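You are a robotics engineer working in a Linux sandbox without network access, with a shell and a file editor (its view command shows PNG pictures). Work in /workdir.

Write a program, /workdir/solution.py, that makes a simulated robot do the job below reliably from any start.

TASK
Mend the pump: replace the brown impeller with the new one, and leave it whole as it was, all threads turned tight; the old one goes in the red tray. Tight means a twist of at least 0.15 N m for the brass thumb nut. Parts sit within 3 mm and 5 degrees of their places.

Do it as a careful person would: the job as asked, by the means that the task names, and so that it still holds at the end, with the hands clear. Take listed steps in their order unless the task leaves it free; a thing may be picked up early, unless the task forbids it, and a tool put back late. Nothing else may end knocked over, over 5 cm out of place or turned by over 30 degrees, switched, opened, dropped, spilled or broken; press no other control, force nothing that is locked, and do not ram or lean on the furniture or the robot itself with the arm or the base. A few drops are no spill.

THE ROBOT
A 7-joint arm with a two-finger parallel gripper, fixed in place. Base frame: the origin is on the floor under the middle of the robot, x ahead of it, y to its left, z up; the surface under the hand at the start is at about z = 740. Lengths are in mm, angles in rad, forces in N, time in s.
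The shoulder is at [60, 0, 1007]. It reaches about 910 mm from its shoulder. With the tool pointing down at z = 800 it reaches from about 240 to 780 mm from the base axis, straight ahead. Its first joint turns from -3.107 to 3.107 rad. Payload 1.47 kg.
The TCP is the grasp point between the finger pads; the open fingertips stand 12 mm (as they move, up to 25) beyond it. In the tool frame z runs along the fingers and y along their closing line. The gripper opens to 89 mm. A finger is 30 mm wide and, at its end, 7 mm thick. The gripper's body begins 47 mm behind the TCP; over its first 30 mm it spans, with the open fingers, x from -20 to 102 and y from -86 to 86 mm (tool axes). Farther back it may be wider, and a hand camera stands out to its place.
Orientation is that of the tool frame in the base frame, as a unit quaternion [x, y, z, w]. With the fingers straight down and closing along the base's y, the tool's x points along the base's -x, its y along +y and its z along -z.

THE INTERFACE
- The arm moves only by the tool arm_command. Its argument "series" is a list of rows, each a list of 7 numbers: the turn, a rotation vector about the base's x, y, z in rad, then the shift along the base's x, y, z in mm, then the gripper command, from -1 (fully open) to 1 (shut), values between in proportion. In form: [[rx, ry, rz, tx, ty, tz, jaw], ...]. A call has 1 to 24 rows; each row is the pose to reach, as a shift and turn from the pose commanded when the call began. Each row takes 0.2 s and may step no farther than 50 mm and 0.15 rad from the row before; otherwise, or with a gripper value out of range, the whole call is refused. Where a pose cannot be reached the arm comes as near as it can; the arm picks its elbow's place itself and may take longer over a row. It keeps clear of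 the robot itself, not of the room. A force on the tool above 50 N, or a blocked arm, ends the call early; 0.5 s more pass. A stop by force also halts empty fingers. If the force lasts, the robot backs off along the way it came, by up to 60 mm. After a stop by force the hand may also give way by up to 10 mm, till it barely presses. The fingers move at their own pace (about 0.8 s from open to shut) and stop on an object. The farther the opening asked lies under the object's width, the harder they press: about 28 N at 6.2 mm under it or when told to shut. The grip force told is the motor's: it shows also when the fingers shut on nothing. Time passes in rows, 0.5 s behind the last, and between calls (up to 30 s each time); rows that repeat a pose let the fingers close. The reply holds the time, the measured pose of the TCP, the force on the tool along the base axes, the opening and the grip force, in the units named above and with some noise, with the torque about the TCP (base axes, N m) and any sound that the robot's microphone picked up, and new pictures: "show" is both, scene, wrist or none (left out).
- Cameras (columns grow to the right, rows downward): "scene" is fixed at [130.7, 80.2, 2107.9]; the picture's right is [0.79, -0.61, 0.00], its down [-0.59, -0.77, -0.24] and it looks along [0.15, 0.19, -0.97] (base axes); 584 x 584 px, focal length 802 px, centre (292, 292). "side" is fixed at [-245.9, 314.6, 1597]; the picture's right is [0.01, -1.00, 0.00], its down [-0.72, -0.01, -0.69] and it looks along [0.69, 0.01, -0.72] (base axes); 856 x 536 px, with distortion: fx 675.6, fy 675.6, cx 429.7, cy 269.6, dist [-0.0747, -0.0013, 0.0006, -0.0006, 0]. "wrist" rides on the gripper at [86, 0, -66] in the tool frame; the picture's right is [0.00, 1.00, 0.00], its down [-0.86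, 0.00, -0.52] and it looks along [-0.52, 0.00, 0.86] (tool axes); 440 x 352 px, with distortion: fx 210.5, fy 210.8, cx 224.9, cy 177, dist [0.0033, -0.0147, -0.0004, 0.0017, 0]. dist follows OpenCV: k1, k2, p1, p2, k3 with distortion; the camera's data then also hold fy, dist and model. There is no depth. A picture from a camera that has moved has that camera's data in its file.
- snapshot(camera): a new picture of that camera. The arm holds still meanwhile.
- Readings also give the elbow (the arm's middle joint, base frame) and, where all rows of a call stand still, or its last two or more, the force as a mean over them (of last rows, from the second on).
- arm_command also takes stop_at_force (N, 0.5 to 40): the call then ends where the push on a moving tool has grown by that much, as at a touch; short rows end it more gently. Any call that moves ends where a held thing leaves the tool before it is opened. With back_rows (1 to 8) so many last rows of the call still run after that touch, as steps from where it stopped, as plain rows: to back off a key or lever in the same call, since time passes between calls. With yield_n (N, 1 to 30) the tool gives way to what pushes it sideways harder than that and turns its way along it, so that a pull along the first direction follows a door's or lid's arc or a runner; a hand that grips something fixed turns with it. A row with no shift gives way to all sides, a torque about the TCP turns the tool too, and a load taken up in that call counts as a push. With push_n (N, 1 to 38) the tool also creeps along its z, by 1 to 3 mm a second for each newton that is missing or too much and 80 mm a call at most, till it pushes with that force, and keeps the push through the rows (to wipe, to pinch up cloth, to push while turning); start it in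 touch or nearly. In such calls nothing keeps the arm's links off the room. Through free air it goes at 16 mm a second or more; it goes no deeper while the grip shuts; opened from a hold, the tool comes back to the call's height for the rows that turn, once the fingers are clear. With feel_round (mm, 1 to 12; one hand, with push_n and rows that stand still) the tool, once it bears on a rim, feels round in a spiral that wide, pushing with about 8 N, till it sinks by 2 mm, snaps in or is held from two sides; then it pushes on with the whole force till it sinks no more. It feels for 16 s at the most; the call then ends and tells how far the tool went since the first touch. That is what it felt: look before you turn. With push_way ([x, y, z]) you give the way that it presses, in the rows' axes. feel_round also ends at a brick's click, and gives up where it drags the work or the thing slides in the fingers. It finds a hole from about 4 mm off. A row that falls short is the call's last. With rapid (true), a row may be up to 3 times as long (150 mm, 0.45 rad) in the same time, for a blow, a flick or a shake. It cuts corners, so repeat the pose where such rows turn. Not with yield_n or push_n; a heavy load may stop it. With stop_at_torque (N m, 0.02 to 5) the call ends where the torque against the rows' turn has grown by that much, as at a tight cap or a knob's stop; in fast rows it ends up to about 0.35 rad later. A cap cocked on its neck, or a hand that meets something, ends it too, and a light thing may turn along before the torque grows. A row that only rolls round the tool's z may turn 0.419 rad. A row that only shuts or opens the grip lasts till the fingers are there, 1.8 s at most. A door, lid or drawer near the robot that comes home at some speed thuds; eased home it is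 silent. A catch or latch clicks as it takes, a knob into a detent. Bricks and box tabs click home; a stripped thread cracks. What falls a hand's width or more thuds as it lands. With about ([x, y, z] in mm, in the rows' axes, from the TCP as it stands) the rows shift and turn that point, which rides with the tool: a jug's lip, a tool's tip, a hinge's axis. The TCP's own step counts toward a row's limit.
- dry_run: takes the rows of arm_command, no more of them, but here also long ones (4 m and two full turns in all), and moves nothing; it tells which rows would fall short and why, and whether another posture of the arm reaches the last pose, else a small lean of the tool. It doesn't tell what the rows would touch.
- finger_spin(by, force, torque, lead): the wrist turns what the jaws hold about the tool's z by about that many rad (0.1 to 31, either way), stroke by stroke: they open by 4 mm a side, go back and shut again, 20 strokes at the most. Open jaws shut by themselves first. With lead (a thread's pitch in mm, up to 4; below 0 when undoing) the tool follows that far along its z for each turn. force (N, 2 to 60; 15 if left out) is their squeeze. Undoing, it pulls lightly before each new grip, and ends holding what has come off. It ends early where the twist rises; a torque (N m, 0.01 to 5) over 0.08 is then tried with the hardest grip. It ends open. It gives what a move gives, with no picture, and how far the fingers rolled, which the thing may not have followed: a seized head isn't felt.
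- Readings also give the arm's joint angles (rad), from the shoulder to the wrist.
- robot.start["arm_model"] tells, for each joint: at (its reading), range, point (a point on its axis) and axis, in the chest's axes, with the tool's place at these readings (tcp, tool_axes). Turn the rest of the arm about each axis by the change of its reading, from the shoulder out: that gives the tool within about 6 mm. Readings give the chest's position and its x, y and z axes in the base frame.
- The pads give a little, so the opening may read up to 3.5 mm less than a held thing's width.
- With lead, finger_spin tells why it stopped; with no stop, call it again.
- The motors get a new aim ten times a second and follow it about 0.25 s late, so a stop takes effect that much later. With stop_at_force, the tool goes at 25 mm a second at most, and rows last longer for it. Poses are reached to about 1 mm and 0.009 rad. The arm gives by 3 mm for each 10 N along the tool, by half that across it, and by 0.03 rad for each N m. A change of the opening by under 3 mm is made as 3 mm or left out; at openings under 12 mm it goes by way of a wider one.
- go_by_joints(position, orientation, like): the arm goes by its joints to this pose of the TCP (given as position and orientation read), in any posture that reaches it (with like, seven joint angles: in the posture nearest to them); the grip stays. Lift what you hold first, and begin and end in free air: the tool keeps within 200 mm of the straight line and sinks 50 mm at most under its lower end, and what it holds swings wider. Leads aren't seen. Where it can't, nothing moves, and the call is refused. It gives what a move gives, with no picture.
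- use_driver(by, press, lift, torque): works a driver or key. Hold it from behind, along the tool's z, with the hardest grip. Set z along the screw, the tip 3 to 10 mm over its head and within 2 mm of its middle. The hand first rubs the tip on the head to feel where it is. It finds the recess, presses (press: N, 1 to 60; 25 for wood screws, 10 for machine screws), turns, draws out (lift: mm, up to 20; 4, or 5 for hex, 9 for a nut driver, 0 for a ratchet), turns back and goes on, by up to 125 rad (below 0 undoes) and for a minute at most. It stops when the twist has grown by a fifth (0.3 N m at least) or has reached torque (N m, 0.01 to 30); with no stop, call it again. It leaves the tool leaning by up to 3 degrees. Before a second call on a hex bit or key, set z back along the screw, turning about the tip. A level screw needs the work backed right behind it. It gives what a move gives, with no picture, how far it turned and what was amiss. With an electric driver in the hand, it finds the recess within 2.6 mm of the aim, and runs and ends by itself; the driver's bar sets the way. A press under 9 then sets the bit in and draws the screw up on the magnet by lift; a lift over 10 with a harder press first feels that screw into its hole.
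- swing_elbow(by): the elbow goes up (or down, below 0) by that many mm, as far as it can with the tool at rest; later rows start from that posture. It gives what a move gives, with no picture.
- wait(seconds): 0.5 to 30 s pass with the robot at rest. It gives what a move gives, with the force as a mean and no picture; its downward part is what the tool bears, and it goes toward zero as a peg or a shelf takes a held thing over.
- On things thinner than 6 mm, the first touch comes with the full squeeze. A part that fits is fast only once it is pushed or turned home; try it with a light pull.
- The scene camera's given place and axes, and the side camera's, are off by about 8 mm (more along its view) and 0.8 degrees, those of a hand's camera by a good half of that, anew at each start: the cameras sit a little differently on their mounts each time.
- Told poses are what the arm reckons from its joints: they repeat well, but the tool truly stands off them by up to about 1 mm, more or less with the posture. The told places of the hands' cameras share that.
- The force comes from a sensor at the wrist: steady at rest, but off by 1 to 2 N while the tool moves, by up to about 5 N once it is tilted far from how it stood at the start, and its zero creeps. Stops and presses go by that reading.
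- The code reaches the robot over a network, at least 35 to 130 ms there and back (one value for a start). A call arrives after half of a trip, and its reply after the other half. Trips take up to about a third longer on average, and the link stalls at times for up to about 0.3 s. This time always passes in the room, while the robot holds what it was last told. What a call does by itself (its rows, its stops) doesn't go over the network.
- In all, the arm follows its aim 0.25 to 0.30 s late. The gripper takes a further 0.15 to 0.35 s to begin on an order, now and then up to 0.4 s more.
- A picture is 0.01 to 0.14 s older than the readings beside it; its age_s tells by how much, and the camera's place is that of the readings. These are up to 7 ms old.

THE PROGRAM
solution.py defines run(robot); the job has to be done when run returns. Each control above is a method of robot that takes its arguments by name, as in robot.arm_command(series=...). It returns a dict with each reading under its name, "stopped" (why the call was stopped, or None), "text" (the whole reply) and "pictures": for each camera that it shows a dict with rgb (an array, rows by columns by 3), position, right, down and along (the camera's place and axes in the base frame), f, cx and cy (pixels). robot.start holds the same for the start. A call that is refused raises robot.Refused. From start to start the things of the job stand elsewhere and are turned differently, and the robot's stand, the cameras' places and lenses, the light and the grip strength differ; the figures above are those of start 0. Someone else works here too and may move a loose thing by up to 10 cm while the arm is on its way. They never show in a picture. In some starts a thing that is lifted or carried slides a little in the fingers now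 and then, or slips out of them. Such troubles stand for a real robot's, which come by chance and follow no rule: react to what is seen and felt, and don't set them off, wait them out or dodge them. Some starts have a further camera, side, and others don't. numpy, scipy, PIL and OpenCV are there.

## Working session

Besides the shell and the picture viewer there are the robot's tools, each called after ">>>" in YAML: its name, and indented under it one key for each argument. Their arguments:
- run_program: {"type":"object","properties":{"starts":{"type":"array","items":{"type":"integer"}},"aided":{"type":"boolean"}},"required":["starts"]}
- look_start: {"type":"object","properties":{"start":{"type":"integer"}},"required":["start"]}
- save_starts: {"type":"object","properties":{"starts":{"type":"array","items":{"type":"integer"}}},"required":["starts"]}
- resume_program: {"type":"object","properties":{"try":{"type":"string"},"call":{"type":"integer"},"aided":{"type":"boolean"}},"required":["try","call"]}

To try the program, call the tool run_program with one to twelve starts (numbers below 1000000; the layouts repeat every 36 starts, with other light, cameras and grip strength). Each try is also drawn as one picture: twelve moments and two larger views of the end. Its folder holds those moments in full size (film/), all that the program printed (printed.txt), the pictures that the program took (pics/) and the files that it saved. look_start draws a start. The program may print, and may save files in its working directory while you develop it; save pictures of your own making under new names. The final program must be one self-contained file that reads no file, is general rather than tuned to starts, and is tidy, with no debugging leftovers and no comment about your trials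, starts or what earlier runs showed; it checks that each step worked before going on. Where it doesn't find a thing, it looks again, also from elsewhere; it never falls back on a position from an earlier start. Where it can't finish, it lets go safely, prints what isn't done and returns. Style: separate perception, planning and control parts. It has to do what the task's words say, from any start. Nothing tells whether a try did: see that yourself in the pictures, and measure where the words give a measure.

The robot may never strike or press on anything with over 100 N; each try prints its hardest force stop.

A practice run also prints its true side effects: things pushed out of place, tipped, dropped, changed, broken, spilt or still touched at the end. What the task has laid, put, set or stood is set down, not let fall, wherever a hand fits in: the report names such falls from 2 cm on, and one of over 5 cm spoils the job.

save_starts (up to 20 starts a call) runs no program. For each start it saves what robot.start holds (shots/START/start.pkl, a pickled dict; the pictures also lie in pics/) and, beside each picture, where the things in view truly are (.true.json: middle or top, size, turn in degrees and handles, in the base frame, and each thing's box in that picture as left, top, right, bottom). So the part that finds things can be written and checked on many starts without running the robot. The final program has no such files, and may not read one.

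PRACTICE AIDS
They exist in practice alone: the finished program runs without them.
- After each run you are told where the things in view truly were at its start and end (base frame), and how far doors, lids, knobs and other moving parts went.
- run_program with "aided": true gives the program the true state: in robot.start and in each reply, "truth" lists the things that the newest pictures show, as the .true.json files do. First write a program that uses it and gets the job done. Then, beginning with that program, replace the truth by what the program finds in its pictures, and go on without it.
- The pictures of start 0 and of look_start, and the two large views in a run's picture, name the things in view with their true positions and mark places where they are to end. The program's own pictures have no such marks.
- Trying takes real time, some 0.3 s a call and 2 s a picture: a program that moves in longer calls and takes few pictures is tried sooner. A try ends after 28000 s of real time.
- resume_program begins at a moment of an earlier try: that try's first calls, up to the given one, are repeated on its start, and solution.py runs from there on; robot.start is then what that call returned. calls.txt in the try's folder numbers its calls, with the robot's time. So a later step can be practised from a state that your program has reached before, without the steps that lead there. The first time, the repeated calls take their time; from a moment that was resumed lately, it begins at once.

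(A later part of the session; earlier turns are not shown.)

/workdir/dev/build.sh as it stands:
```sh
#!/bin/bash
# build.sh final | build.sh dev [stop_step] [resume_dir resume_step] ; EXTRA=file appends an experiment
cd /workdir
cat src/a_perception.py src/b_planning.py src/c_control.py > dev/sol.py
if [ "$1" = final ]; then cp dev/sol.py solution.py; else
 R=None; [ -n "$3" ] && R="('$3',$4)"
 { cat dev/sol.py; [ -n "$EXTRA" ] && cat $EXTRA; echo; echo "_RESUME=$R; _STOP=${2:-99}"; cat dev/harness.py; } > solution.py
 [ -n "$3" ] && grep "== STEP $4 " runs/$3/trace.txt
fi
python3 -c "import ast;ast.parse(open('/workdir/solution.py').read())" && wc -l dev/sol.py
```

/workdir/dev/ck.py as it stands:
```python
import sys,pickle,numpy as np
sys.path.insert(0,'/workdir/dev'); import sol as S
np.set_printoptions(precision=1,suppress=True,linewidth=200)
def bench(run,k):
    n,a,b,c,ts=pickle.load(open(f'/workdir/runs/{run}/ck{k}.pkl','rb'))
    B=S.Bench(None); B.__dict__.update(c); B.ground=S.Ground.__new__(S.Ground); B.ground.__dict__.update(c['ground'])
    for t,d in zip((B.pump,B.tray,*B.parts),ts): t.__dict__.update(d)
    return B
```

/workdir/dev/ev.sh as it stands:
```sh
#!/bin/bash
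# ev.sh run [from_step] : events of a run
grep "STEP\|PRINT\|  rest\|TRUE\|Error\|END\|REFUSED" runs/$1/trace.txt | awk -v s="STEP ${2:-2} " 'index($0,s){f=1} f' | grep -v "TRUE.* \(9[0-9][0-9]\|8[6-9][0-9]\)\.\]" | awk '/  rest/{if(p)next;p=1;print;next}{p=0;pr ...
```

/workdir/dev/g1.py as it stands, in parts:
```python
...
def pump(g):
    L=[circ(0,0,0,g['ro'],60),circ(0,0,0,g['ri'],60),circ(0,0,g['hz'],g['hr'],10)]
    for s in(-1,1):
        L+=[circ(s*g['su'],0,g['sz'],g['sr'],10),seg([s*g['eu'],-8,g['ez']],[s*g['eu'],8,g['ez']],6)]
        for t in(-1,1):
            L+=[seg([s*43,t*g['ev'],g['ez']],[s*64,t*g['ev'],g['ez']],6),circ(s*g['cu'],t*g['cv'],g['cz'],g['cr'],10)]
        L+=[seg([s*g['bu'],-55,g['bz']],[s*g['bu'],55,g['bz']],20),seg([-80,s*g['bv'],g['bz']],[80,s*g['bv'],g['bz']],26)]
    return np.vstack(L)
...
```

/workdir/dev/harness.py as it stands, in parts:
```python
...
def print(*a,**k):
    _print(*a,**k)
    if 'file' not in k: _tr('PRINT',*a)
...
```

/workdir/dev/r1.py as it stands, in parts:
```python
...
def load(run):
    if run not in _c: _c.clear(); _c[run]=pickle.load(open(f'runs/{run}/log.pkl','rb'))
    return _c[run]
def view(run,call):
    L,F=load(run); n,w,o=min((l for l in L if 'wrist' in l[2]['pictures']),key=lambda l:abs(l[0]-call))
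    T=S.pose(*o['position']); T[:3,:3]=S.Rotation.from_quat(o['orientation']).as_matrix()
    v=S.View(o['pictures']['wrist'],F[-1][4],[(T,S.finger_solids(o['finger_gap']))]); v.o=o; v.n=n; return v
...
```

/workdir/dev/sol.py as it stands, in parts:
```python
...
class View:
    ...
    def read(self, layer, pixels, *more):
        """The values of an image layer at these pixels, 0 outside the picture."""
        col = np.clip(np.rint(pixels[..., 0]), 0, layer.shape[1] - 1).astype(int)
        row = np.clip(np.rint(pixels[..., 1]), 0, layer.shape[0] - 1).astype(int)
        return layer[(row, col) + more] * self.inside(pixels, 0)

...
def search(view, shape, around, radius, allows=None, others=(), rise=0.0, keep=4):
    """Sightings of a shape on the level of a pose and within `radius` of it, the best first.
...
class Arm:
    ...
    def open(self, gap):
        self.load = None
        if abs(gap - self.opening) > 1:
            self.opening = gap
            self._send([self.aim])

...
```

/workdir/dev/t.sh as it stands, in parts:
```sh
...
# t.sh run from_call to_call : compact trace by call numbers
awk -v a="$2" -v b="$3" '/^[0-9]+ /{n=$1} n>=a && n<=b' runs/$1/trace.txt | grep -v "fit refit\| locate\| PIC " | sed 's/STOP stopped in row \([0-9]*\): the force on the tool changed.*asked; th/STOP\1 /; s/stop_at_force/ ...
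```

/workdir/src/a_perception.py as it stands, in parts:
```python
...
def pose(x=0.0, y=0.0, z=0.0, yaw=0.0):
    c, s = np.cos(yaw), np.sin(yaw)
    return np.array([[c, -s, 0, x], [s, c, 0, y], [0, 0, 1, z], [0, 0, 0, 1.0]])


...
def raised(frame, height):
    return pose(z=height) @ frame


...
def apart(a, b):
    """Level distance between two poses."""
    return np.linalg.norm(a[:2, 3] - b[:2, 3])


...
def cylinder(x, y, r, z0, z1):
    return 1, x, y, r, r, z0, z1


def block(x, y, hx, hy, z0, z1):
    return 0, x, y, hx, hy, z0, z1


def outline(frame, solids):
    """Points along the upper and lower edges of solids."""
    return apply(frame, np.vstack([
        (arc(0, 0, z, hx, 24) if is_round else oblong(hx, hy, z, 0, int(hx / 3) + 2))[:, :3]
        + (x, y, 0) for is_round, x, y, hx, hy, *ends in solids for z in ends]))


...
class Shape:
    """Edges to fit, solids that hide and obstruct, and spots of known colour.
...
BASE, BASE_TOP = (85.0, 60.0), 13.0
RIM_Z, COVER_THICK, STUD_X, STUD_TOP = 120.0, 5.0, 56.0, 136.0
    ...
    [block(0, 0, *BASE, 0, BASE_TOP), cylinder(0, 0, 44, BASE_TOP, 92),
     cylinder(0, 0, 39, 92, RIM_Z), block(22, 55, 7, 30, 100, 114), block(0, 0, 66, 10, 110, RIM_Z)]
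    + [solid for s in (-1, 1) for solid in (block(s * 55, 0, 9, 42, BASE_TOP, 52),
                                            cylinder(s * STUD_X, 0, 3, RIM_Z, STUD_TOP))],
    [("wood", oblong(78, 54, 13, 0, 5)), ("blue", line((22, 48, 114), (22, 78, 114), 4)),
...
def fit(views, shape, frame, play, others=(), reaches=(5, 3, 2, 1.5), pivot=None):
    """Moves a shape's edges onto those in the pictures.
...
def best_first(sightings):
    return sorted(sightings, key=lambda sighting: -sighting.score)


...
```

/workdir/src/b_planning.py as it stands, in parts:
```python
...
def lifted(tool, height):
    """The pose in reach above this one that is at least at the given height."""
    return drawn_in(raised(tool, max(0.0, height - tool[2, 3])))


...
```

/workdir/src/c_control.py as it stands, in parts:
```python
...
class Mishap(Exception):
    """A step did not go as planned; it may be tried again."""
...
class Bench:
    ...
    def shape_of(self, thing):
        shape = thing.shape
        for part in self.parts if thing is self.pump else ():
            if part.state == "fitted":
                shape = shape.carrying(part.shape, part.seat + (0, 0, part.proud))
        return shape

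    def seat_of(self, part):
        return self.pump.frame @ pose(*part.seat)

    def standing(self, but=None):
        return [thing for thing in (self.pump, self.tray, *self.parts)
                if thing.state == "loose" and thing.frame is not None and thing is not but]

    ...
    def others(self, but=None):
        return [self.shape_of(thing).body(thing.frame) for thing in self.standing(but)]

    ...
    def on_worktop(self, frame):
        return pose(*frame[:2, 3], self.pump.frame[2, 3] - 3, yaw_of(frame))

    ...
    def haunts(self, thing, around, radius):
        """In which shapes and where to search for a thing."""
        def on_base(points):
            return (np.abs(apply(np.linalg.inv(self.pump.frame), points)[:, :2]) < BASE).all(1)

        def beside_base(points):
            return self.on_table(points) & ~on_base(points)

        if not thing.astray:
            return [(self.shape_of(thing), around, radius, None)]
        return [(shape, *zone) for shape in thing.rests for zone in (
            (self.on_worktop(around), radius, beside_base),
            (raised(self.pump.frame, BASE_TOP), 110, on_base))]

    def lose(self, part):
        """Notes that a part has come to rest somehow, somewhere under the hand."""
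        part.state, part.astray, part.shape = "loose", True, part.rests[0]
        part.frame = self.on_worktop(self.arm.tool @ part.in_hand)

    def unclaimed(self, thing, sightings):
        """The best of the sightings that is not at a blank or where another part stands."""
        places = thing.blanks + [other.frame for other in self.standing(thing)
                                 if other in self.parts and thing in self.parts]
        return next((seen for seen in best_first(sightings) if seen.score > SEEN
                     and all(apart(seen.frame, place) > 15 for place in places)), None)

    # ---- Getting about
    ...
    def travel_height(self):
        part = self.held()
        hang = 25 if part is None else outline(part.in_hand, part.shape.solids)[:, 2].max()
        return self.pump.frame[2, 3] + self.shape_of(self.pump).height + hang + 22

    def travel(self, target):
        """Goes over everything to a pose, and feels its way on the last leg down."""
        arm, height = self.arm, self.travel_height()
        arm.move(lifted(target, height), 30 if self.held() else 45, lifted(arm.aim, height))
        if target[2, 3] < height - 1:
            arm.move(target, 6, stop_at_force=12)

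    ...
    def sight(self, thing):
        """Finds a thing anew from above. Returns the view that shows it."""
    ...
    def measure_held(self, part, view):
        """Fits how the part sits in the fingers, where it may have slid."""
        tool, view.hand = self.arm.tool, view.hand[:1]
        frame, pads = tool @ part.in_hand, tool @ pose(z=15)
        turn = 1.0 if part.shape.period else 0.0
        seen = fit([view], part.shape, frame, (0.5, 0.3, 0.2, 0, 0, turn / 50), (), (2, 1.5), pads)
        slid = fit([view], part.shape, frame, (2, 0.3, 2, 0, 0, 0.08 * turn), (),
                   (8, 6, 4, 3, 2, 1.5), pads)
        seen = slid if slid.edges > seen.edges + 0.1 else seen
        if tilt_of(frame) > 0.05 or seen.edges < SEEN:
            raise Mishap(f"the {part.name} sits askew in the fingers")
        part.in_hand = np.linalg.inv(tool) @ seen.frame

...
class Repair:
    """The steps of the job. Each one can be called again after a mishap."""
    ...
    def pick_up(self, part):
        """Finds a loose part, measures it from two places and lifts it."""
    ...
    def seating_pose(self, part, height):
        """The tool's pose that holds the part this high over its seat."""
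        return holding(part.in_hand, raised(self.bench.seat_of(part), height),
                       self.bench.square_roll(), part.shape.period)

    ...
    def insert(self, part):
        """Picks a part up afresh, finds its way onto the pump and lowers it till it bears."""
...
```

>>> run_program:
  starts: [23,24,25,26,27,28,29,31,32,33]
  aided: true

```text
start 23: the program ran to its end; ended at 1189 s after 299 calls; force stops 0; side effects: none; picture: runs/028_start23/film.png
truly, at the start (base frame, mm): grey pump cover middle [428.0, 499.0, 878.0], turned -45.0 degrees; new impeller middle [491.0, 300.0, 761.0], turned 27.0 degrees; brass thumb nut middle [388.0, 538.0, 878.0], turned -45.0 degrees; brass thumb nut middle [467.0, 459.0, 878.0], turned -45.0 degrees; black strainer middle [428.0, 499.0, 887.0], turned -45.0 degrees; pump scrap top [598.0, 414.0, 750.0], turned -45.0 degrees
truly, at the end (base frame, mm): grey pump cover middle [431.0, 502.0, 878.0], turned -45.0 degrees; new impeller middle [431.0, 502.0, 866.0], turned 14.0 degrees; brass thumb nut middle [391.0, 542.0, 878.0], turned 117.0 degrees; brass thumb nut middle [470.0, 462.0, 878.0], turned 120.0 degrees; black strainer middle [431.0, 502.0, 887.0], turned -45.0 degrees; brown impeller middle [599.0, 415.0, 765.0], turned -45.0 degrees; pump scrap top [598.0, 414.0, 750.0], turned -45.0 degrees; red tray middle [598.0, 414.0, 755.0], turned -45.0 degrees; blue cooler pump middle [437.0, 508.0, 814.0], turned -46.0 degrees; grey tray middle [457.0, 471.0, 747.0], turned -45.0 degrees; pump leaflet middle [666.0, 711.0, 873.0], turned -49.0 degrees

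start 24: the program ran to its end; ended at 1258 s after 318 calls; force stops 0; side effects: none; picture: runs/028_start24/film.png
truly, at the start (base frame, mm): grey pump cover middle [463.0, 534.0, 878.0], turned -45.0 degrees; new impeller middle [552.0, 320.0, 761.0], turned 140.0 degrees; brass thumb nut middle [424.0, 573.0, 878.0], turned -45.0 degrees; brass thumb nut middle [503.0, 494.0, 878.0], turned -45.0 degrees; black strainer middle [463.0, 534.0, 887.0], turned -45.0 degrees; pump scrap top [633.0, 449.0, 750.0], turned -45.0 degrees; blue cooler pump middle [470.0, 540.0, 814.0], turned -45.0 degrees; grey tray middle [491.0, 506.0, 747.0], turned -45.0 degrees
truly, at the end (base frame, mm): grey pump cover middle [464.0, 535.0, 878.0], turned -45.0 degrees; new impeller middle [465.0, 535.0, 866.0], turned 135.0 degrees; brass thumb nut middle [425.0, 575.0, 878.0], turned -62.0 degrees; brass thumb nut middle [504.0, 496.0, 878.0], turned 9.0 degrees; black strainer middle [464.0, 535.0, 887.0], turned -41.0 degrees; brown impeller middle [625.0, 443.0, 765.0], turned -52.0 degrees; pump scrap top [633.0, 450.0, 750.0], turned -45.0 degrees; red tray middle [633.0, 450.0, 755.0], turned -45.0 degrees; blue cooler pump middle [471.0, 542.0, 814.0], turned -45.0 degrees; grey tray middle [492.0, 506.0, 747.0], turned -45.0 degrees; pump leaflet middle [718.0, 730.0, 873.0], turned -42.0 degrees
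While trying to screw on the first nut: the part slipped out of the fingers.

start 25: the program ran to its end; ended at 2085 s after 673 calls; force stops 0; side effects: none; picture: runs/028_start25/film.png
truly, at the start (base frame, mm): grey pump cover middle [322.0, 463.0, 878.0], turned -45.0 degrees; new impeller middle [387.0, 322.0, 761.0], turned -130.0 degrees; brass thumb nut middle [282.0, 503.0, 878.0], turned -45.0 degrees; brass thumb nut middle [361.0, 424.0, 878.0], turned -45.0 degrees; black strainer middle [322.0, 463.0, 887.0], turned -45.0 degrees; pump scrap top [491.0, 378.0, 750.0], turned -45.0 degrees; blue cooler pump middle [328.0, 470.0, 814.0], turned -45.0 degrees; grey tray middle [350.0, 435.0, 747.0], turned -45.0 degrees
truly, at the end (base frame, mm): grey pump cover middle [323.0, 466.0, 878.0], turned -45.0 degrees; new impeller middle [323.0, 467.0, 866.0], turned -107.0 degrees; brass thumb nut middle [284.0, 507.0, 878.0], turned 117.0 degrees; brass thumb nut middle [362.0, 427.0, 878.0], turned -109.0 degrees; black strainer middle [323.0, 466.0, 887.0], turned -45.0 degrees; brown impeller middle [492.0, 377.0, 765.0], turned -45.0 degrees; pump scrap top [492.0, 379.0, 750.0], turned -45.0 degrees; red tray middle [492.0, 379.0, 755.0], turned -45.0 degrees; blue cooler pump middle [330.0, 473.0, 814.0], turned -45.0 degrees; grey tray middle [351.0, 436.0, 747.0], turned -45.0 degrees; pump leaflet middle [552.0, 645.0, 873.0], turned -44.0 degrees
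While trying to take off the first nut: the part slipped out of the fingers.
While trying to screw on the first nut: the part slipped out of the fingers.
While trying to screw on the first nut: the part slipped out of the fingers.
While trying to screw on the first nut: the thumb nut sits askew in the fingers.
While trying to screw on the first nut: the part slipped out of the fingers.

start 26: the program ran to its end; ended at 1211 s after 311 calls; force stops 0; side effects: none; picture: runs/028_start26/film.png
truly, at the start (base frame, mm): grey pump cover middle [392.0, 605.0, 878.0], turned -45.0 degrees; new impeller middle [501.0, 398.0, 761.0], turned 158.0 degrees; brass thumb nut middle [353.0, 644.0, 878.0], turned -45.0 degrees; brass thumb nut middle [432.0, 565.0, 878.0], turned -45.0 degrees; black strainer middle [392.0, 605.0, 887.0], turned -45.0 degrees; pump scrap top [562.0, 520.0, 750.0], turned -45.0 degrees
truly, at the end (base frame, mm): grey pump cover middle [396.0, 604.0, 878.0], turned -45.0 degrees; new impeller middle [396.0, 604.0, 866.0], turned 135.0 degrees; brass thumb nut middle [356.0, 644.0, 878.0], turned 117.0 degrees; brass thumb nut middle [435.0, 564.0, 878.0], turned -63.0 degrees; black strainer middle [396.0, 604.0, 887.0], turned -45.0 degrees; brown impeller middle [554.0, 513.0, 765.0], turned -45.0 degrees; pump scrap top [563.0, 520.0, 750.0], turned -45.0 degrees; red tray middle [563.0, 520.0, 755.0], turned -45.0 degrees; blue cooler pump middle [402.0, 610.0, 814.0], turned -45.0 degrees; grey tray middle [421.0, 577.0, 747.0], turned -45.0 degrees; pump leaflet middle [623.0, 764.0, 873.0], turned -42.0 degrees

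start 27: the program ran to its end; ended at 1221 s after 332 calls; force stops 0; side effects: none; picture: runs/028_start27/film.png
truly, at the start (base frame, mm): grey pump cover middle [392.0, 534.0, 878.0], turned -45.0 degrees; new impeller middle [391.0, 287.0, 755.0], turned -157.0 degrees; brass thumb nut middle [353.0, 573.0, 878.0], turned -45.0 degrees; brass thumb nut middle [432.0, 494.0, 878.0], turned -45.0 degrees; black strainer middle [392.0, 534.0, 887.0], turned -45.0 degrees; pump scrap top [562.0, 449.0, 750.0], turned -45.0 degrees; blue cooler pump middle [399.0, 540.0, 814.0], turned -45.0 degrees; grey tray middle [421.0, 506.0, 747.0], turned -45.0 degrees
truly, at the end (base frame, mm): grey pump cover middle [392.0, 535.0, 878.0], turned -45.0 degrees; new impeller middle [392.0, 534.0, 866.0], turned -165.0 degrees; brass thumb nut middle [353.0, 574.0, 878.0], turned 119.0 degrees; brass thumb nut middle [432.0, 495.0, 878.0], turned 108.0 degrees; black strainer middle [392.0, 535.0, 887.0], turned -28.0 degrees; brown impeller middle [562.0, 451.0, 765.0], turned -45.0 degrees; pump scrap top [562.0, 449.0, 750.0], turned -45.0 degrees; red tray middle [562.0, 449.0, 755.0], turned -45.0 degrees; blue cooler pump middle [399.0, 541.0, 814.0], turned -45.0 degrees; grey tray middle [421.0, 506.0, 747.0], turned -45.0 degrees; pump leaflet middle [624.0, 726.0, 873.0], turned -46.0 degrees
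While trying to take off the strainer: the part slipped out of the fingers.

start 28: the program ran to its end; ended at 1314 s after 359 calls; force stops 0; side effects: none; picture: runs/028_start28/film.png
truly, at the start (base frame, mm): grey pump cover middle [251.0, 534.0, 878.0], turned -45.0 degrees; new impeller middle [303.0, 361.0, 761.0], turned -171.0 degrees; brass thumb nut middle [211.0, 573.0, 878.0], turned -45.0 degrees; brass thumb nut middle [291.0, 494.0, 878.0], turned -45.0 degrees; black strainer middle [251.0, 534.0, 887.0], turned -45.0 degrees; pump scrap top [421.0, 449.0, 750.0], turned -45.0 degrees; blue cooler pump middle [257.0, 540.0, 814.0], turned -45.0 degrees; grey tray middle [279.0, 506.0, 747.0], turned -45.0 degrees
truly, at the end (base frame, mm): grey pump cover middle [250.0, 538.0, 878.0], turned -45.0 degrees; new impeller middle [250.0, 538.0, 866.0], turned -165.0 degrees; brass thumb nut middle [211.0, 578.0, 878.0], turned -15.0 degrees; brass thumb nut middle [290.0, 498.0, 878.0], turned 117.0 degrees; black strainer middle [250.0, 538.0, 887.0], turned -40.0 degrees; brown impeller middle [419.0, 450.0, 765.0], turned -45.0 degrees; pump scrap top [421.0, 450.0, 750.0], turned -45.0 degrees; red tray middle [421.0, 450.0, 755.0], turned -45.0 degrees; blue cooler pump middle [257.0, 544.0, 814.0], turned -45.0 degrees; grey tray middle [279.0, 507.0, 747.0], turned -45.0 degrees; pump leaflet middle [479.0, 737.0, 873.0], turned -42.0 degrees
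While trying to screw on the second nut: the part slipped out of the fingers.
While trying to screw on the second nut: the part slipped out of the fingers.

start 29: the program ran to its end; ended at 1235 s after 319 calls; force stops 0; side effects: none; picture: runs/028_start29/film.png
truly, at the start (base frame, mm): grey pump cover middle [286.0, 569.0, 878.0], turned -45.0 degrees; new impeller middle [153.0, 621.0, 761.0], turned -137.0 degrees; brass thumb nut middle [247.0, 609.0, 878.0], turned -45.0 degrees; brass thumb nut middle [326.0, 530.0, 878.0], turned -45.0 degrees; black strainer middle [286.0, 569.0, 887.0], turned -45.0 degrees; pump scrap top [456.0, 484.0, 750.0], turned -45.0 degrees; blue cooler pump middle [293.0, 576.0, 814.0], turned -45.0 degrees; red tray middle [456.0, 484.0, 755.0], turned -45.0 degrees; grey tray middle [315.0, 541.0, 747.0], turned -45.0 degrees
truly, at the end (base frame, mm): grey pump cover middle [288.0, 574.0, 878.0], turned -45.0 degrees; new impeller middle [288.0, 574.0, 866.0], turned 135.0 degrees; brass thumb nut middle [248.0, 613.0, 878.0], turned 61.0 degrees; brass thumb nut middle [327.0, 534.0, 878.0], turned 118.0 degrees; black strainer middle [288.0, 574.0, 887.0], turned -45.0 degrees; brown impeller middle [456.0, 483.0, 765.0], turned -45.0 degrees; pump scrap top [456.0, 485.0, 750.0], turned -45.0 degrees; red tray middle [456.0, 485.0, 755.0], turned -45.0 degrees; blue cooler pump middle [294.0, 580.0, 814.0], turned -45.0 degrees; grey tray middle [315.0, 542.0, 747.0], turned -45.0 degrees; pump leaflet middle [500.0, 751.0, 873.0], turned -40.0 degrees
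While trying to take off the second nut: the part slipped out of the fingers.

start 31: the program ran to its end; ended at 1306 s after 369 calls; force stops 0; side effects: none; picture: runs/028_start31/film.png
truly, at the start (base frame, mm): grey pump cover middle [286.0, 569.0, 878.0], turned -45.0 degrees; new impeller middle [379.0, 341.0, 761.0], turned -165.0 degrees; brass thumb nut middle [247.0, 609.0, 878.0], turned -45.0 degrees; brass thumb nut middle [326.0, 530.0, 878.0], turned -45.0 degrees; black strainer middle [286.0, 569.0, 887.0], turned -45.0 degrees; pump scrap top [456.0, 484.0, 750.0], turned -45.0 degrees; blue cooler pump middle [293.0, 576.0, 814.0], turned -45.0 degrees; grey tray middle [315.0, 541.0, 747.0], turned -45.0 degrees; red tray middle [456.0, 484.0, 755.0], turned -45.0 degrees
truly, at the end (base frame, mm): grey pump cover middle [285.0, 571.0, 878.0], turned -45.0 degrees; new impeller middle [286.0, 571.0, 866.0], turned -166.0 degrees; brass thumb nut middle [246.0, 611.0, 878.0], turned 70.0 degrees; brass thumb nut middle [325.0, 532.0, 878.0], turned 105.0 degrees; black strainer middle [285.0, 571.0, 887.0], turned -45.0 degrees; brown impeller middle [457.0, 484.0, 765.0], turned -44.0 degrees; pump scrap top [456.0, 485.0, 750.0], turned -45.0 degrees; red tray middle [456.0, 485.0, 755.0], turned -45.0 degrees; blue cooler pump middle [292.0, 578.0, 814.0], turned -45.0 degrees; grey tray middle [315.0, 542.0, 747.0], turned -45.0 degrees; pump leaflet middle [530.0, 725.0, 873.0], turned -54.0 degrees
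While trying to take off the second nut: the part slipped out of the fingers.
While trying to press on the new impeller: the new impeller is not where it was.
While trying to screw on the second nut: the thumb nut sits askew in the fingers.

start 32: the program ran to its end; ended at 1241 s after 305 calls; force stops 0; side effects: none; picture: runs/028_start32/film.png
truly, at the start (base frame, mm): grey pump cover middle [463.0, 534.0, 878.0], turned -45.0 degrees; new impeller middle [427.0, 420.0, 761.0], turned -140.0 degrees; brass thumb nut middle [424.0, 573.0, 878.0], turned -45.0 degrees; brass thumb nut middle [503.0, 494.0, 878.0], turned -45.0 degrees; black strainer middle [463.0, 534.0, 887.0], turned -45.0 degrees; pump scrap top [562.0, 367.0, 750.0], turned -131.0 degrees
truly, at the end (base frame, mm): grey pump cover middle [466.0, 534.0, 878.0], turned -45.0 degrees; new impeller middle [465.0, 534.0, 866.0], turned 14.0 degrees; brass thumb nut middle [426.0, 574.0, 878.0], turned -64.0 degrees; brass thumb nut middle [505.0, 494.0, 878.0], turned -66.0 degrees; black strainer middle [466.0, 534.0, 887.0], turned -46.0 degrees; brown impeller middle [563.0, 368.0, 765.0], turned -45.0 degrees; pump scrap top [563.0, 367.0, 750.0], turned -131.0 degrees; red tray middle [563.0, 367.0, 755.0], turned -131.0 degrees; blue cooler pump middle [472.0, 540.0, 814.0], turned -45.0 degrees; grey tray middle [492.0, 506.0, 747.0], turned -45.0 degrees; pump leaflet middle [699.0, 710.0, 873.0], turned -48.0 degrees
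While trying to press on the strainer: the strainer is not where it was.

start 33: the program ran to its end; ended at 1175 s after 295 calls; force stops 0; side effects: none; picture: runs/028_start33/film.png
truly, at the start (base frame, mm): grey pump cover middle [357.0, 499.0, 878.0], turned -45.0 degrees; new impeller middle [460.0, 336.0, 761.0], turned 104.0 degrees; brass thumb nut middle [317.0, 538.0, 878.0], turned -45.0 degrees; brass thumb nut middle [397.0, 459.0, 878.0], turned -45.0 degrees; black strainer middle [357.0, 499.0, 887.0], turned -45.0 degrees; pump scrap top [527.0, 414.0, 750.0], turned -45.0 degrees; blue cooler pump middle [363.0, 505.0, 814.0], turned -45.0 degrees; grey tray middle [385.0, 470.0, 747.0], turned -45.0 degrees
truly, at the end (base frame, mm): grey pump cover middle [363.0, 499.0, 878.0], turned -45.0 degrees; new impeller middle [362.0, 498.0, 866.0], turned 72.0 degrees; brass thumb nut middle [323.0, 538.0, 878.0], turned 105.0 degrees; brass thumb nut middle [401.0, 458.0, 878.0], turned 114.0 degrees; black strainer middle [363.0, 499.0, 887.0], turned -45.0 degrees; brown impeller middle [530.0, 413.0, 765.0], turned -40.0 degrees; pump scrap top [527.0, 414.0, 750.0], turned -45.0 degrees; red tray middle [527.0, 414.0, 755.0], turned -45.0 degrees; blue cooler pump middle [368.0, 505.0, 814.0], turned -45.0 degrees; grey tray middle [386.0, 471.0, 747.0], turned -45.0 degrees; pump leaflet middle [568.0, 687.0, 873.0], turned -47.0 degrees
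```

```bash
cd /workdir; grep -h "screw_on.screw" runs/028_start23/trace.txt | cut -c1-420; for s in 23 24 25 26 27 28 29 31 32 33; do f=runs/028_start$s/trace.txt; echo "$s tight=$(grep -c 'screw_on.screw.*torque asked' $f) snaps=$(grep -c 'heard:.*snap' $f) thuds=$(grep -c 'heard:.*thud' $f) other=$(grep -o 'heard: [a-z ]*' $f | grep -v 'snap\|thud' | sort | uniq -c | tr '\n' ' ') $(grep END $f)"; done; dev/ev.sh 028_start25 10 | cut -c1-3000
```

```text
227 screw_on.screw t=824.6 n=0 p=[390.5,540.7,903.2] r=-114.5 tl=0.9 F=[-0.3,-0.1,0.1] Tz=-0.01 g=34.8/0.1 q=1.18,-0.22,2.94 {'by': 31.0, 'lead': 1.0, 'force': 30, 'torque': 0.25}  m[-0.35, -0.07, 0.04] | fingers rolled: 18.5 | strokes: 7
228 screw_on.screw t=885.7 n=0 p=[390.0,540.3,901.4] r=-105.0 tl=1.1 F=[-0.3,-0.3,0.1] Tz=-0.02 g=34.8/0.0 q=1.14,-0.16,2.80 {'by': 31.0, 'lead': 1.0, 'force': 30, 'torque': 0.25}  m[-0.29, -0.19, 0.03] | fingers rolled: 15.533 | strokes: 6
229 screw_on.screw t=919.7 n=0 p=[390.2,540.2,900.4] r=69.6 tl=0.8 F=[-0.5,0.0,0.3] Tz=-0.01 g=34.4/0.1 q=0.76,0.37,-0.06 {'by': 22.51566776461628, 'lead': 1.0, 'force': 30, 'torque': 0.25} STOP the twist at the wrist rose to the torque asked for m[-0.44, 0.02, 0.29] | fingers rolled: 4.067 | strokes: 4
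259 screw_on.screw t=1027.2 n=0 p=[469.5,460.1,904.3] r=-126.3 tl=0.6 F=[-0.6,-0.3,0.4] Tz=-0.02 g=34.8/0.0 q=1.04,-0.26,2.95 {'by': 31.0, 'lead': 1.0, 'force': 30, 'torque': 0.25}  m[-0.52, -0.35, 0.39] | fingers rolled: 18.675 | strokes: 7
260 screw_on.screw t=1089.2 n=0 p=[468.8,460.6,902.1] r=-116.4 tl=0.5 F=[-0.5,-0.3,0.3] Tz=-0.02 g=34.8/0.1 q=0.99,-0.19,2.82 {'by': 31.0, 'lead': 1.0, 'force': 30, 'torque': 0.25}  m[-0.5, -0.24, 0.22] | fingers rolled: 15.533 | strokes: 6
261 screw_on.screw t=1124.0 n=0 p=[468.7,460.8,901.7] r=72.8 tl=0.4 F=[-0.6,-0.4,0.0] Tz=-0.02 g=34.4/0.0 q=0.57,0.37,-0.29 {'by': 22.340667764616278, 'lead': 1.0, 'force': 30, 'torque': 0.25} STOP the twist at the wrist rose to the torque asked for m[-0.58, -0.38, 0.08] | fingers rolled: 3.613 | strokes: 4
23 tight=2 snaps=2 thuds=0 other=      2 heard: pop  END 299 real 2115s 196 MB
24 tight=2 snaps=2 thuds=1 other=      2 heard: pop  END 318 real 2266s 197 MB
25 tight=2 snaps=2 thuds=1 other=      2 heard: pop  END 673 real 3160s 219 MB
26 tight=2 snaps=2 thuds=0 other=      2 heard: pop  END 311 real 2194s 196 MB
27 tight=2 snaps=2 thuds=0 other=      2 heard: pop  END 332 real 2194s 192 MB
28 tight=2 snaps=2 thuds=2 other=      2 heard: pop  END 359 real 2308s 188 MB
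29 tight=2 snaps=2 thuds=1 other=      2 heard: pop  END 319 real 2292s 193 MB
31 tight=2 snaps=2 thuds=1 other=      2 heard: pop  END 369 real 2310s 200 MB
32 tight=2 snaps=2 thuds=0 other=      2 heard: pop  END 305 real 2182s 196 MB
33 tight=2 snaps=2 thuds=0 other=      2 heard: pop  END 295 real 2147s 198 MB

STEP 10 screw on the first nut  253  |PRINT screw on the first nut: the part slipped out of the fingers. | rest t180 [574.0 291.4 740.4 ] yaw=-45.0 tilt=0.3 e=0.8 c=0.9 sh=0.9 S=0.8 E=36 | TRUE brass thumb nut [633. 99. 752.] -13.0 90 | rest t90 [633.2 99.7 740.8 ] yaw=77.6 tilt=0.1 e=0.6 c=0.9 sh=0.6 S=0.6 E=12 | TRUE brass thumb nut [635. 131. 747.] -28.0 0 | rest t0 [634.9 131.3 740.0] yaw=97.3 tilt=0.2 e=0.9 c=1.0 sh=0.8 S=0.9 E=41 |PRINT screw on the first nut: the part slipped out of the fingers. | TRUE brass thumb nut [586. 90. 747.] -62.0 180 | rest t180 [586.1 90.7 740.5] yaw=97.2 tilt=0.6 e=0.8 c=0.9 sh=0.9 S=0.8 E=41 | TRUE brass thumb nut [626. 88. 751.] -17.0 90 | rest t90 [629.8 88.3 740.8] yaw=71.9 tilt=18.2 e=0.7 c=0.9 sh=0.6 S=0.6 E=17 | TRUE brass thumb nut [641. 114. 747.] -85.0 0 | rest t0 [641.0 114.7 740.1] yaw=32.7 tilt=0.0 e=0.9 c=1.0 sh=0.8 S=0.9 E=41 |PRINT screw on the first nut: the thumb nut sits askew in the fingers. |PRINT screw on the first nut: the part slipped out of the fingers. | TRUE brass thumb nut [437. 305. 753.] -131.0 180 | rest t180 [437.0 305.2 746.7] yaw=32.4 tilt=0.7 e=0.8 c=1.0 sh=0.9 S=0.8 E=39 | TRUE brass thumb nut [634. 120. 751.] -178.0 90 | rest t90 [634.1 120.1 739.8] yaw=92.6 tilt=0.5 e=0.7 c=0.9 sh=0.7 S=0.7 E=24 | TRUE brass thumb nut [635. 151. 747.] -95.0 0 | rest t0 [635.4 151.1 739.9] yaw=98.9 tilt=0.1 e=0.9 c=1.0 sh=0.8 S=0.9 E=41
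STEP 11 put the pump back in its place  639 
STEP 12 press on the strainer  639 
STEP 13 see that the brown impeller is in the red tray  667 
STEP 99 draw the hand clear  671  |END 673 real 3160s 219 MB
```

```bash
cd /workdir && for s in 25 31 28; do grep -n "PRINT.*\(askew\|slipped\)" -B5 runs/028_start$s/trace.txt | grep -v "locate\|PIC\|spot" | sed 's/^[0-9]*.//; s/ t=[0-9.]*//; s/ Tz=[^ ]*//; s/ q=[^ ]*//; s/  */ /g; s/While trying to//; s/^\([0-9]*\) [a-z_]*\.\([a-z_]*\.[a-z_]*\)/\1 \2/' | cut -c1-190 | tail -$([ $s = 25 ] && echo 26 || echo 12); echo ======; done
```

```text
PRINT  take off the first nut: the part slipped out of the fingers.
-
260 touch.rise n=5 p=[589.5,248.1,769.7] r=44.9 tl=0.3 F=[0.3,-0.9,0.3] g=34.3/0.0 {'stop_at_force': 5} 
261 grip.open n=1 p=[589.5,248.2,769.9] r=44.9 tl=0.3 F=[0.4,-0.5,0.5] g=22.1/28.1 m[0.36, -0.5, 0.35]
 grasped thumb nut [-0.03 0. 29.58] 89.95
262 pick_up.rise n=3 p=[589.1,247.6,784.5] r=44.9 tl=0.3 F=[0.5,-0.1,0.0] g=22.1/27.5 
263 travel.move n=19 p=[589.8,247.8,887.6] r=44.9 tl=0.2 F=[0.4,-0.6,1.1] g=10.4/0.1 STOP stopped in row 4: the held thing left the tool; the commanded pose is now the measured one 
PRINT  screw on the first nut: the part slipped out of the fingers.
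-
377 touch.rise n=5 p=[634.7,131.9,768.9] r=44.9 tl=0.0 F=[0.3,-0.9,0.4] g=35.9/0.0 {'stop_at_force': 5} 
378 grip.open n=1 p=[634.7,131.9,769.1] r=44.9 tl=0.0 F=[0.3,-0.9,0.7] g=22.4/28.2 m[0.25, -0.8, 0.62]
 grasped thumb nut [-0.02 0. 28.67] -52.39
379 pick_up.rise n=3 p=[634.3,131.8,784.2] r=44.9 tl=0.1 F=[0.8,-0.3,0.6] g=22.4/27.8 
380 travel.move n=23 p=[634.8,131.3,917.7] r=44.8 tl=0.1 F=[0.5,-1.0,0.0] g=10.9/0.1 STOP stopped in row 6: the held thing left the tool; the commanded pose is now the measured one 
PRINT  screw on the first nut: the part slipped out of the fingers.
-
 TRUE brass thumb nut [362. 426. 892.] -90.0 0
 fit measure_pump t0 [322.7 466.23 745.62] yaw=-45.3 tilt=0.1 e=0.82 c=0.99 sh=0.44 S=0.81 d [-0.28 -0.43 0.02]
 fit measure_held t0 [362.55 426.8 890.88] yaw=32.3 tilt=0.1 e=0.22 c=0.57 sh=0.71 S=0.17 d [ 0.09 0.04 -0.02]
 fit measure_held t0 [361.1 425.34 891.83] yaw=32.3 tilt=0.1 e=0.32 c=0.49 sh=0.71 S=0.22 d [-1.36 -1.41 0.93]
PRINT  screw on the first nut: the thumb nut sits askew in the fingers.
-
 parking thumb nut (array([405.62, 315.39, 771.5 ]), 45)
502 travel.move n=1 p=[405.7,315.4,940.6] r=44.8 tl=0.1 F=[0.1,-0.4,-0.1] g=22.4/28.4 
503 travel.move n=24 p=[405.8,315.5,813.6] r=44.9 tl=0.1 F=[0.0,-0.5,0.5] g=7.3/0.0 {'stop_at_force': 12} STOP stopped in row 22: the held thing left the tool; the commanded pose is now the 
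PRINT  screw on the first nut: the part slipped out of the fingers.
======
94 free.settle n=4 p=[246.3,609.4,980.4] r=-105.7 tl=0.2 F=[-0.2,-0.1,-0.3] g=22.9/28.2 
95 settle.straighten n=0 p=[246.7,609.9,980.0] r=44.7 tl=0.1 F=[-0.3,-0.1,-0.2] g=22.9/27.9 
 parking thumb nut (array([614.87, 285.99, 771.1 ]), 45)
96 travel.move n=17 p=[602.1,297.2,941.4] r=44.8 tl=0.2 F=[-0.3,0.0,0.2] g=10.8/0.0 STOP stopped in row 17: the held thing left the tool; the commanded pose is now the measured one heard: th
PRINT  take off the second nut: the part slipped out of the fingers.
-
 TRUE brass thumb nut [247. 611. 892.] 86.0 1
 TRUE brass thumb nut [604. 386. 747.] 124.0 0
 fit measure_pump t0 [285.77 570.63 745.55] yaw=-45.2 tilt=0.1 e=0.83 c=0.92 sh=0.39 S=0.79 d [-0.45 -0.62 -0.05]
 fit measure_held t0 [246.78 610.76 890.71] yaw=-45.1 tilt=0.0 e=0.25 c=0.56 sh=0.68 S=0.18 d [-0.06 -0.09 0.02]
 fit measure_held t0 [245.75 609.87 891.55] yaw=-45.1 tilt=0.0 e=0.39 c=0.57 sh=0.68 S=0.29 d [-1.09 -0.98 0.86]
PRINT  screw on the second nut: the thumb nut sits askew in the fingers.
======
197 grip.open n=1 p=[584.7,375.1,768.9] r=44.8 tl=0.1 F=[-0.2,0.3,-0.4] g=22.4/28.0 m[-0.18, 0.26, -0.45]
 grasped thumb nut [ 0.11 0. 28.71] 89.91
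198 pick_up.rise n=3 p=[584.7,374.9,784.8] r=44.8 tl=0.1 F=[0.3,0.2,-1.2] g=22.4/27.8 
199 travel.move n=21 p=[453.3,417.3,939.9] r=44.8 tl=0.3 F=[-0.2,-0.1,-0.8] g=10.8/0.0 STOP stopped in row 12: the held thing left the tool; the commanded pose is now the measured one heard:
PRINT  screw on the second nut: the part slipped out of the fingers.
-
238 grip.open n=1 p=[543.6,394.7,770.0] r=61.8 tl=14.9 F=[0.0,0.4,-0.4] g=22.8/28.3 m[-0.06, 0.28, -0.5]
 grasped thumb nut [-3.09 0. 16.08] -73.5
239 stand_up.rise n=3 p=[543.2,394.1,784.7] r=61.8 tl=14.9 F=[0.0,0.3,-0.9] g=22.8/28.3 
 parking thumb nut (array([639.54, 254.23, 768.56]), 110)
240 travel.move n=15 p=[543.1,394.6,927.0] r=61.8 tl=15.0 F=[-0.4,0.5,-1.2] g=10.8/0.1 STOP stopped in row 6: the held thing left the tool; the commanded pose is now the measured one heard: 
PRINT  screw on the second nut: the part slipped out of the fingers.
======
```

```bash
cd /workdir && cat > dev/slips.py <<'EOF'
import re,glob,numpy as np
n={}
for f in sorted(glob.glob('runs/0*/trace.txt')):
    L=open(f).read().split('\n'); pump=None; g=None; t=0;p=None; step=''
    for i,l in enumerate(L):
        m=re.search(r'pump \[ *([\d.]+) +([\d.]+)',l)
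        if 'mount' in l and m: pump=np.array(m.groups(),float)
        if 'STEP' in l: step=' '.join(l.split()[3:5])
        m=re.search(r' t=([\d.]+) n=(\d+) p=\[([^\]]*)\]',l)
        if m: t0,p0=t,p; t=float(m[1]); p=np.array(m[3].split(','),float)
        if 'grasped' in l: g=(' '.join(l.split('[')[0].split()[1:]),t,p); n[g[0]]=n.get(g[0],0)+1
        if 'PRINT' in l and 'slipped' in l and pump is not None:
            row=re.search(r'row (\d+): the held',L[i-1]); tr=next((x for x in L[i:i+60] if 'TRUE' in x and g[0].split()[-1] in x and not re.search(r' (878|887|866)\.\]',x)),'')
            print(f[5:-10],step[:9],g[0][:9],f'dt={t-g[1]:.0f} row={row and row[1]} from={np.linalg.norm((g[2][:2]-pump)):.0f} at={np.linalg.norm(p[:2]-pump):.0f} z={p[2]:.0f} moved={np.linalg.norm(p-g[2]):.0f}',L[i-1].split()[1][-16:],'->',re.sub(r' +',' ',tr[tr.find('['):]))
print(n)
EOF
python3 dev/slips.py
```

```text
018_start14 take off thumb nut dt=8 row=11 from=54 at=55 z=919 moved=20 ke_off.free.rise -> 
018_start2 take off thumb nut dt=34 row=None from=56 at=57 z=921 moved=22 ke_off.free.rise -> 
021_start11 press on new impel dt=3 row=8 from=141 at=93 z=943 moved=167 head.travel.move -> [173. 527. 919.] -165.0 0
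021_start2 screw on thumb nut dt=4 row=11 from=243 at=150 z=941 moved=197 head.travel.move -> [144. 538. 761.] 85.0 0
021_start2 screw on thumb nut dt=3 row=8 from=224 at=218 z=942 moved=173 head.travel.move -> [280. 421. 919.] 80.0 0
022_start10 n2 after new impel dt=2 row=4 from=326 at=325 z=876 moved=96 head.travel.move -> [435. 332. 925.] 75.0 0
022_start11 n1 after new impel dt=14 row=19 from=273 at=272 z=838 moved=61 down.travel.move -> [ 16. 708. 755.] 72.0 131
022_start9 n2 after new impel dt=11 row=4 from=335 at=339 z=931 moved=153 down.travel.move -> [442. 268. 755.] -169.0 0
023_start14 take off strainer dt=11 row=5 from=0 at=378 z=917 moved=378 down.travel.move -> [520. 291. 756.] 162.0 180
023_start14 screw on thumb nut dt=3 row=7 from=357 at=358 z=940 moved=171 head.travel.move -> [530. 270. 747.] -93.0 0
023_start14 screw on thumb nut dt=5 row=16 from=361 at=134 z=941 moved=296 head.travel.move -> [437. 466. 753.] 44.0 180
023_start14 screw on thumb nut dt=3 row=5 from=174 at=175 z=892 moved=121 head.travel.move -> [478. 448. 753.] 125.0 180
023_start20 take off strainer dt=8 row=18 from=0 at=466 z=944 moved=467 head.travel.move -> [622. 201. 756.] -175.0 180
023_start20 press on strainer dt=46 row=10 from=274 at=273 z=943 moved=170 head.travel.move -> 
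025_start5 i0 after new impel dt=2 row=4 from=387 at=386 z=888 moved=108 travel.move -> [578. 153. 755.] 166.0 0
025_start5 i0 after new impel dt=6 row=18 from=401 at=417 z=963 moved=186 head.travel.move -> [605. 151. 755.] -96.0 0
026_start5 i0 after new impel dt=12 row=22 from=211 at=354 z=838 moved=182 down.travel.move -> [571. 201. 755.] 135.0 0
026_start5 s0 after strainer dt=10 row=9 from=0 at=296 z=895 moved=296 down.travel.move -> [ 91. 631. 766.] -177.0 90
026_start5 s0 after strainer dt=10 row=7 from=281 at=307 z=920 moved=144 down.travel.move -> [218. 568. 762.] -118.0 180
026_start5 s0 after strainer dt=2 row=5 from=404 at=404 z=893 moved=122 travel.move -> [559. 110. 756.] -158.0 0
026_start5 s0 after strainer dt=4 row=9 from=425 at=424 z=944 moved=173 head.travel.move -> [511. 183. 756.] 166.0 180
026_start5 S0 after strainer dt=58 row=11 from=503 at=463 z=952 moved=194 head.travel.move -> [571. 1. 756.] -124.0 180
026_start5 S0 after strainer dt=17 row=20 from=497 at=498 z=845 moved=65 down.travel.move -> [720. -2. 756.] -54.0 0
026_start9 N2 after thumb nut dt=7 row=24 from=266 at=371 z=951 moved=236 head.travel.move -> 
027_start5 s0 after strainer dt=20 row=22 from=292 at=302 z=827 moved=56 down.travel.move -> [ 4. 554. 756.] 74.0 180
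027_start5 s0 after strainer dt=12 row=12 from=332 at=305 z=890 moved=143 down.travel.move -> [160. 743. 756.] 179.0 180
027_start5 S0 after strainer dt=8 row=11 from=541 at=500 z=956 moved=182 head.travel.move -> [565. 64. 766.] -75.0 90
027_start9 i0 after new impel dt=12 row=24 from=200 at=414 z=831 moved=260 down.travel.move -> [560. 261. 755.] -145.0 0
027_start9 s0 after strainer dt=9 row=14 from=489 at=489 z=877 moved=105 travel.move -> [562. 147. 766.] -113.0 90
028_start24 screw on thumb nut dt=5 row=14 from=459 at=258 z=941 moved=267 head.travel.move -> [606. 267. 747.] 11.0 0
028_start25 take off thumb nut dt=185 row=10 from=56 at=344 z=940 moved=291 head.travel.move -> [590. 248. 747.] 120.0 0
028_start25 screw on thumb nut dt=2 row=4 from=344 at=344 z=888 moved=118 head.travel.move -> [629. 83. 922.] 4.0 165
028_start25 screw on thumb nut dt=3 row=6 from=456 at=457 z=918 moved=149 head.travel.move -> [586. 90. 747.] -62.0 180
028_start25 screw on thumb nut dt=23 row=22 from=473 at=170 z=814 moved=312 down.travel.move -> [437. 305. 753.] -131.0 180
028_start27 take off strainer dt=14 row=23 from=1 at=190 z=808 moved=213 down.travel.move -> [472. 356. 762.] -28.0 0
028_start28 screw on thumb nut dt=4 row=12 from=369 at=233 z=940 moved=220 head.travel.move -> [540. 388. 747.] 24.0 180
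028_start28 screw on thumb nut dt=4 row=6 from=324 at=323 z=927 moved=157 head.travel.move -> [526. 401. 747.] 71.0 0
028_start29 take off thumb nut dt=189 row=14 from=56 at=359 z=946 moved=416 head.travel.move -> [447. 304. 747.] 78.0 0
028_start31 take off thumb nut dt=187 row=17 from=56 at=417 z=941 moved=475 head.travel.move -> [565. 329. 747.] 81.0 0
{'strainer': 175, 'thumb nut': 226, 'cover': 59, 'brown impeller': 25, 'new impeller': 127}
```

```bash
cd /workdir && cp -r src src_028 && python3 - <<'EOF'
def sub(path, old, new):
    s=open(path).read(); assert s.count(old)==1,(path,old,s.count(old)); open(path,'w').write(s.replace(old,new))
A,B,C='src/a_perception.py','src/b_planning.py','src/c_control.py'
sub(A,'''     cylinder(0, 0, 39, 92, RIM_Z), block(22, 55, 7, 30, 100, 114), block(0, 0, 66, 10, 110, RIM_Z)]
    + [solid for s in (-1, 1) for solid in (block(s * 55, 0, 9, 42, BASE_TOP, 52),
''','''     cylinder(0, 0, 39, 92, RIM_Z - 6), block(22, 55, 7, 30, 100, 114)]
    + [solid for s in (-1, 1) for solid in (block(s * 55, 0, 9, 42, BASE_TOP, 52),
                                            block(s * 49, 0, 17, 10, 110, RIM_Z),
''')
sub(C,'''            (raised(self.pump.frame, BASE_TOP), 110, on_base))]
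''','''            (raised(self.pump.frame, BASE_TOP), 110, on_base),
            (raised(self.pump.frame, RIM_Z + COVER_THICK), STUD_X + 15, None))]
''')
sub(C,'''        part.frame = self.on_worktop(self.arm.tool @ part.in_hand)
''','''        part.frame = self.on_worktop(self.arm.tool @ part.in_hand)
        if apart(part.frame, self.pump.frame) < 120:
            part.frame = raised(part.frame, self.shape_of(self.pump).height)
''')
sub(C,'''        places = thing.blanks + [other.frame for other in self.standing(thing)
                                 if other in self.parts and thing in self.parts]
''','''        places = thing.blanks + [other.frame for other in self.standing(thing)
                                 if other in self.parts and thing in self.parts]
        places += [self.seat_of(twin) for twin in self.parts
                   if twin.state == "fitted" and twin.rests is thing.rests]
''')
sub(C,'''        return self.pump.frame[2, 3] + self.shape_of(self.pump).height + hang + 22
''','''        return max(outline(*other)[:, 2].max() for other in self.others()) + hang + 22
''')
sub(C,'''        slid = fit([view], part.shape, frame, (2, 0.3, 2, 0, 0, 0.08 * turn), (),
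                   (8, 6, 4, 3, 2, 1.5), pads)
''','''        slid = best_first(fit([view], part.shape, raised(frame, -sunk), (2, 0.3, 2, 0, 0, turn / 12),
                              (), (8, 6, 4, 3, 2, 1.5), pads) for sunk in (0, 3, 6))[0]
''')
EOF
cat > dev/x_top.py <<'EOF'
_rng=np.random.default_rng(int(__import__('time').time()*1000)%100000)
_ins=Repair.insert; _cnt={}
def _insert(self, part):
    arm,b=self.arm,self.bench; k=_cnt.get(id(part),0)
    if part is not b.cover and k<2 and part.state!='held':
        self.pick_up(part); way=(part.frame-b.seat_of(part))[:2,3]; b.sight(b.pump)
        _cnt[id(part)]=k+1
        d=0 if _rng.random()<.3 else _rng.uniform(3,55)
        if np.linalg.norm(way)<100: way=np.array([1.,-1])
        t=pose(*(way/np.linalg.norm(way)*d))@self.seating_pose(part,part.entry+10)
        b.travel(lifted(t,b.travel_height()-(0 if d else _rng.uniform(0,20))))
        arm.open(part.open_gap); raise Mishap(f'DROP {d:.0f}')
    _ins(self,part)
Repair.insert=_insert
EOF
awk 'length>100{print FILENAME": "FNR}' src/*; EXTRA=dev/x_top.py dev/build.sh dev
cat > dev/q3.py <<'EOF'
import sys; sys.path.insert(0,'dev')
from r1 import *
from ck import bench
import glob
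for run in sorted(glob.glob('runs/028*')):
    run=run[5:]; L,F=load(run); out=[]
    fs=[f for f in F if f[1]=='measure_held']
    for (i,n,sh,fr,m) in fs[::2]:
        shape=S.Shape.__new__(S.Shape); shape.__dict__.update(sh); v=view(run,L[i][0]); tool=v.hand[0][0]; pads=tool@S.pose(z=15); turn=1. if shape.period else 0.
        a=S.fit([v],shape,fr,(0.5,0.3,0.2,0,0,turn/50),(),(2,1.5),pads)
        r=[S.fit([v],shape,S.raised(fr,-k),(2,.3,2,0,0,turn/12),(),(8,6,4,3,2,1.5),pads) for k in(0,3,6)]; b=S.best_first(r)[0]
        c=min((x for x in v.o['truth'] if 'centre' in x and abs(x['centre'][2]-fr[2,3]-shape.height/2)<9),key=lambda x:np.linalg.norm(np.array(x['centre'][:2])-fr[:2,3]))
        use=b if b.edges>a.edges+.1 else a
        out.append(f"{c['name'].split()[-1][:3]} {a.edges:.2f}/{b.edges:.2f} dz{use.frame[2,3]-fr[2,3]:.1f} t{c['centre'][2]-shape.height/2-fr[2,3]:.0f}")
    print(run[9:],' | '.join(out))
EOF
python3 dev/q3.py
```

```text
src/c_control.py: 407
1716 dev/sol.py
23 imp 0.59/0.71 dz0.1 t-0 | cov 0.77/0.80 dz0.1 t1 | nut 0.86/0.87 dz0.0 t-1 | nut 0.83/0.83 dz-0.0 t-1 | str 0.69/0.72 dz0.0 t1
24 imp 0.56/0.70 dz0.7 t0 | cov 0.79/0.79 dz-0.1 t-0 | nut 0.97/0.97 dz0.0 t0 | nut 0.88/0.86 dz0.0 t-1 | str 0.63/0.84 dz1.3 t1
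25 imp 0.49/0.59 dz-0.0 t-0 | cov 0.82/0.83 dz-0.1 t0 | nut 0.77/0.77 dz0.0 t0 | nut 0.22/0.93 dz-6.5 t-6 | nut 0.82/0.81 dz0.0 t-0 | str 0.69/0.73 dz0.0 t1
26 imp 0.54/0.60 dz-0.0 t0 | cov 0.73/0.76 dz0.1 t1 | nut 0.91/0.91 dz0.0 t1 | nut 0.98/0.98 dz0.0 t1 | str 0.79/0.80 dz0.0 t1
27 imp 0.74/0.76 dz-0.0 t-1 | cov 0.60/0.83 dz-1.8 t-2 | nut 0.17/0.96 dz-3.6 t-5 | nut 0.96/0.95 dz-0.0 t-0 | str 0.88/0.87 dz-0.0 t-0
28 imp 0.69/0.68 dz-0.0 t-0 | cov 0.85/0.85 dz-0.1 t1 | nut 0.90/0.89 dz-0.0 t0 | nut 0.97/0.98 dz-0.0 t-1 | str 0.73/0.88 dz1.0 t1
29 imp 0.68/0.81 dz1.6 t3 | cov 0.55/0.83 dz0.3 t1 | nut 0.95/0.95 dz-0.0 t0 | nut 0.93/0.92 dz-0.0 t0 | str 0.85/0.85 dz0.0 t1
31 imp 0.65/0.68 dz-0.0 t-0 | cov 0.76/0.78 dz-0.1 t-0 | nut 0.25/0.93 dz-6.7 t-6 | nut 0.97/0.97 dz-0.0 t-1 | nut 0.99/0.99 dz-0.0 t0 | str 0.67/0.83 dz1.0 t2
32 imp 0.83/0.78 dz-0.0 t1 | cov 0.81/0.83 dz0.1 t1 | nut 0.93/0.93 dz0.0 t1 | nut 0.96/0.96 dz0.0 t-0 | str 0.81/0.85 dz0.0 t1
33 imp 0.61/0.69 dz-0.0 t0 | cov 0.52/0.82 dz0.3 t0 | nut 0.85/0.85 dz-0.0 t0 | nut 0.88/0.90 dz0.0 t0 | str 0.77/0.75 dz-0.1 t0
```

```bash
cd /workdir && python3 - <<'EOF'
def sub(path, old, new):
    s=open(path).read(); assert s.count(old)==1,(path,old,s.count(old)); open(path,'w').write(s.replace(old,new))
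C='src/c_control.py'
sub(C,'''        slid = best_first(fit([view], part.shape, raised(frame, -sunk), (2, 0.3, 2, 0, 0, turn / 12),
                              (), (8, 6, 4, 3, 2, 1.5), pads) for sunk in (0, 3, 6))[0]
''','''        slid = best_first(fit([view], part.shape, start, (2, 0.3, 2, 0, 0, turn / 12), (),
                              (8, 6, 4, 3, 2, 1.5), pads)
                          for start in (frame, raised(frame, -3), raised(frame, -6)))[0]
''')
EOF
EXTRA=dev/x_top.py dev/build.sh dev
```

```text
1717 dev/sol.py
```

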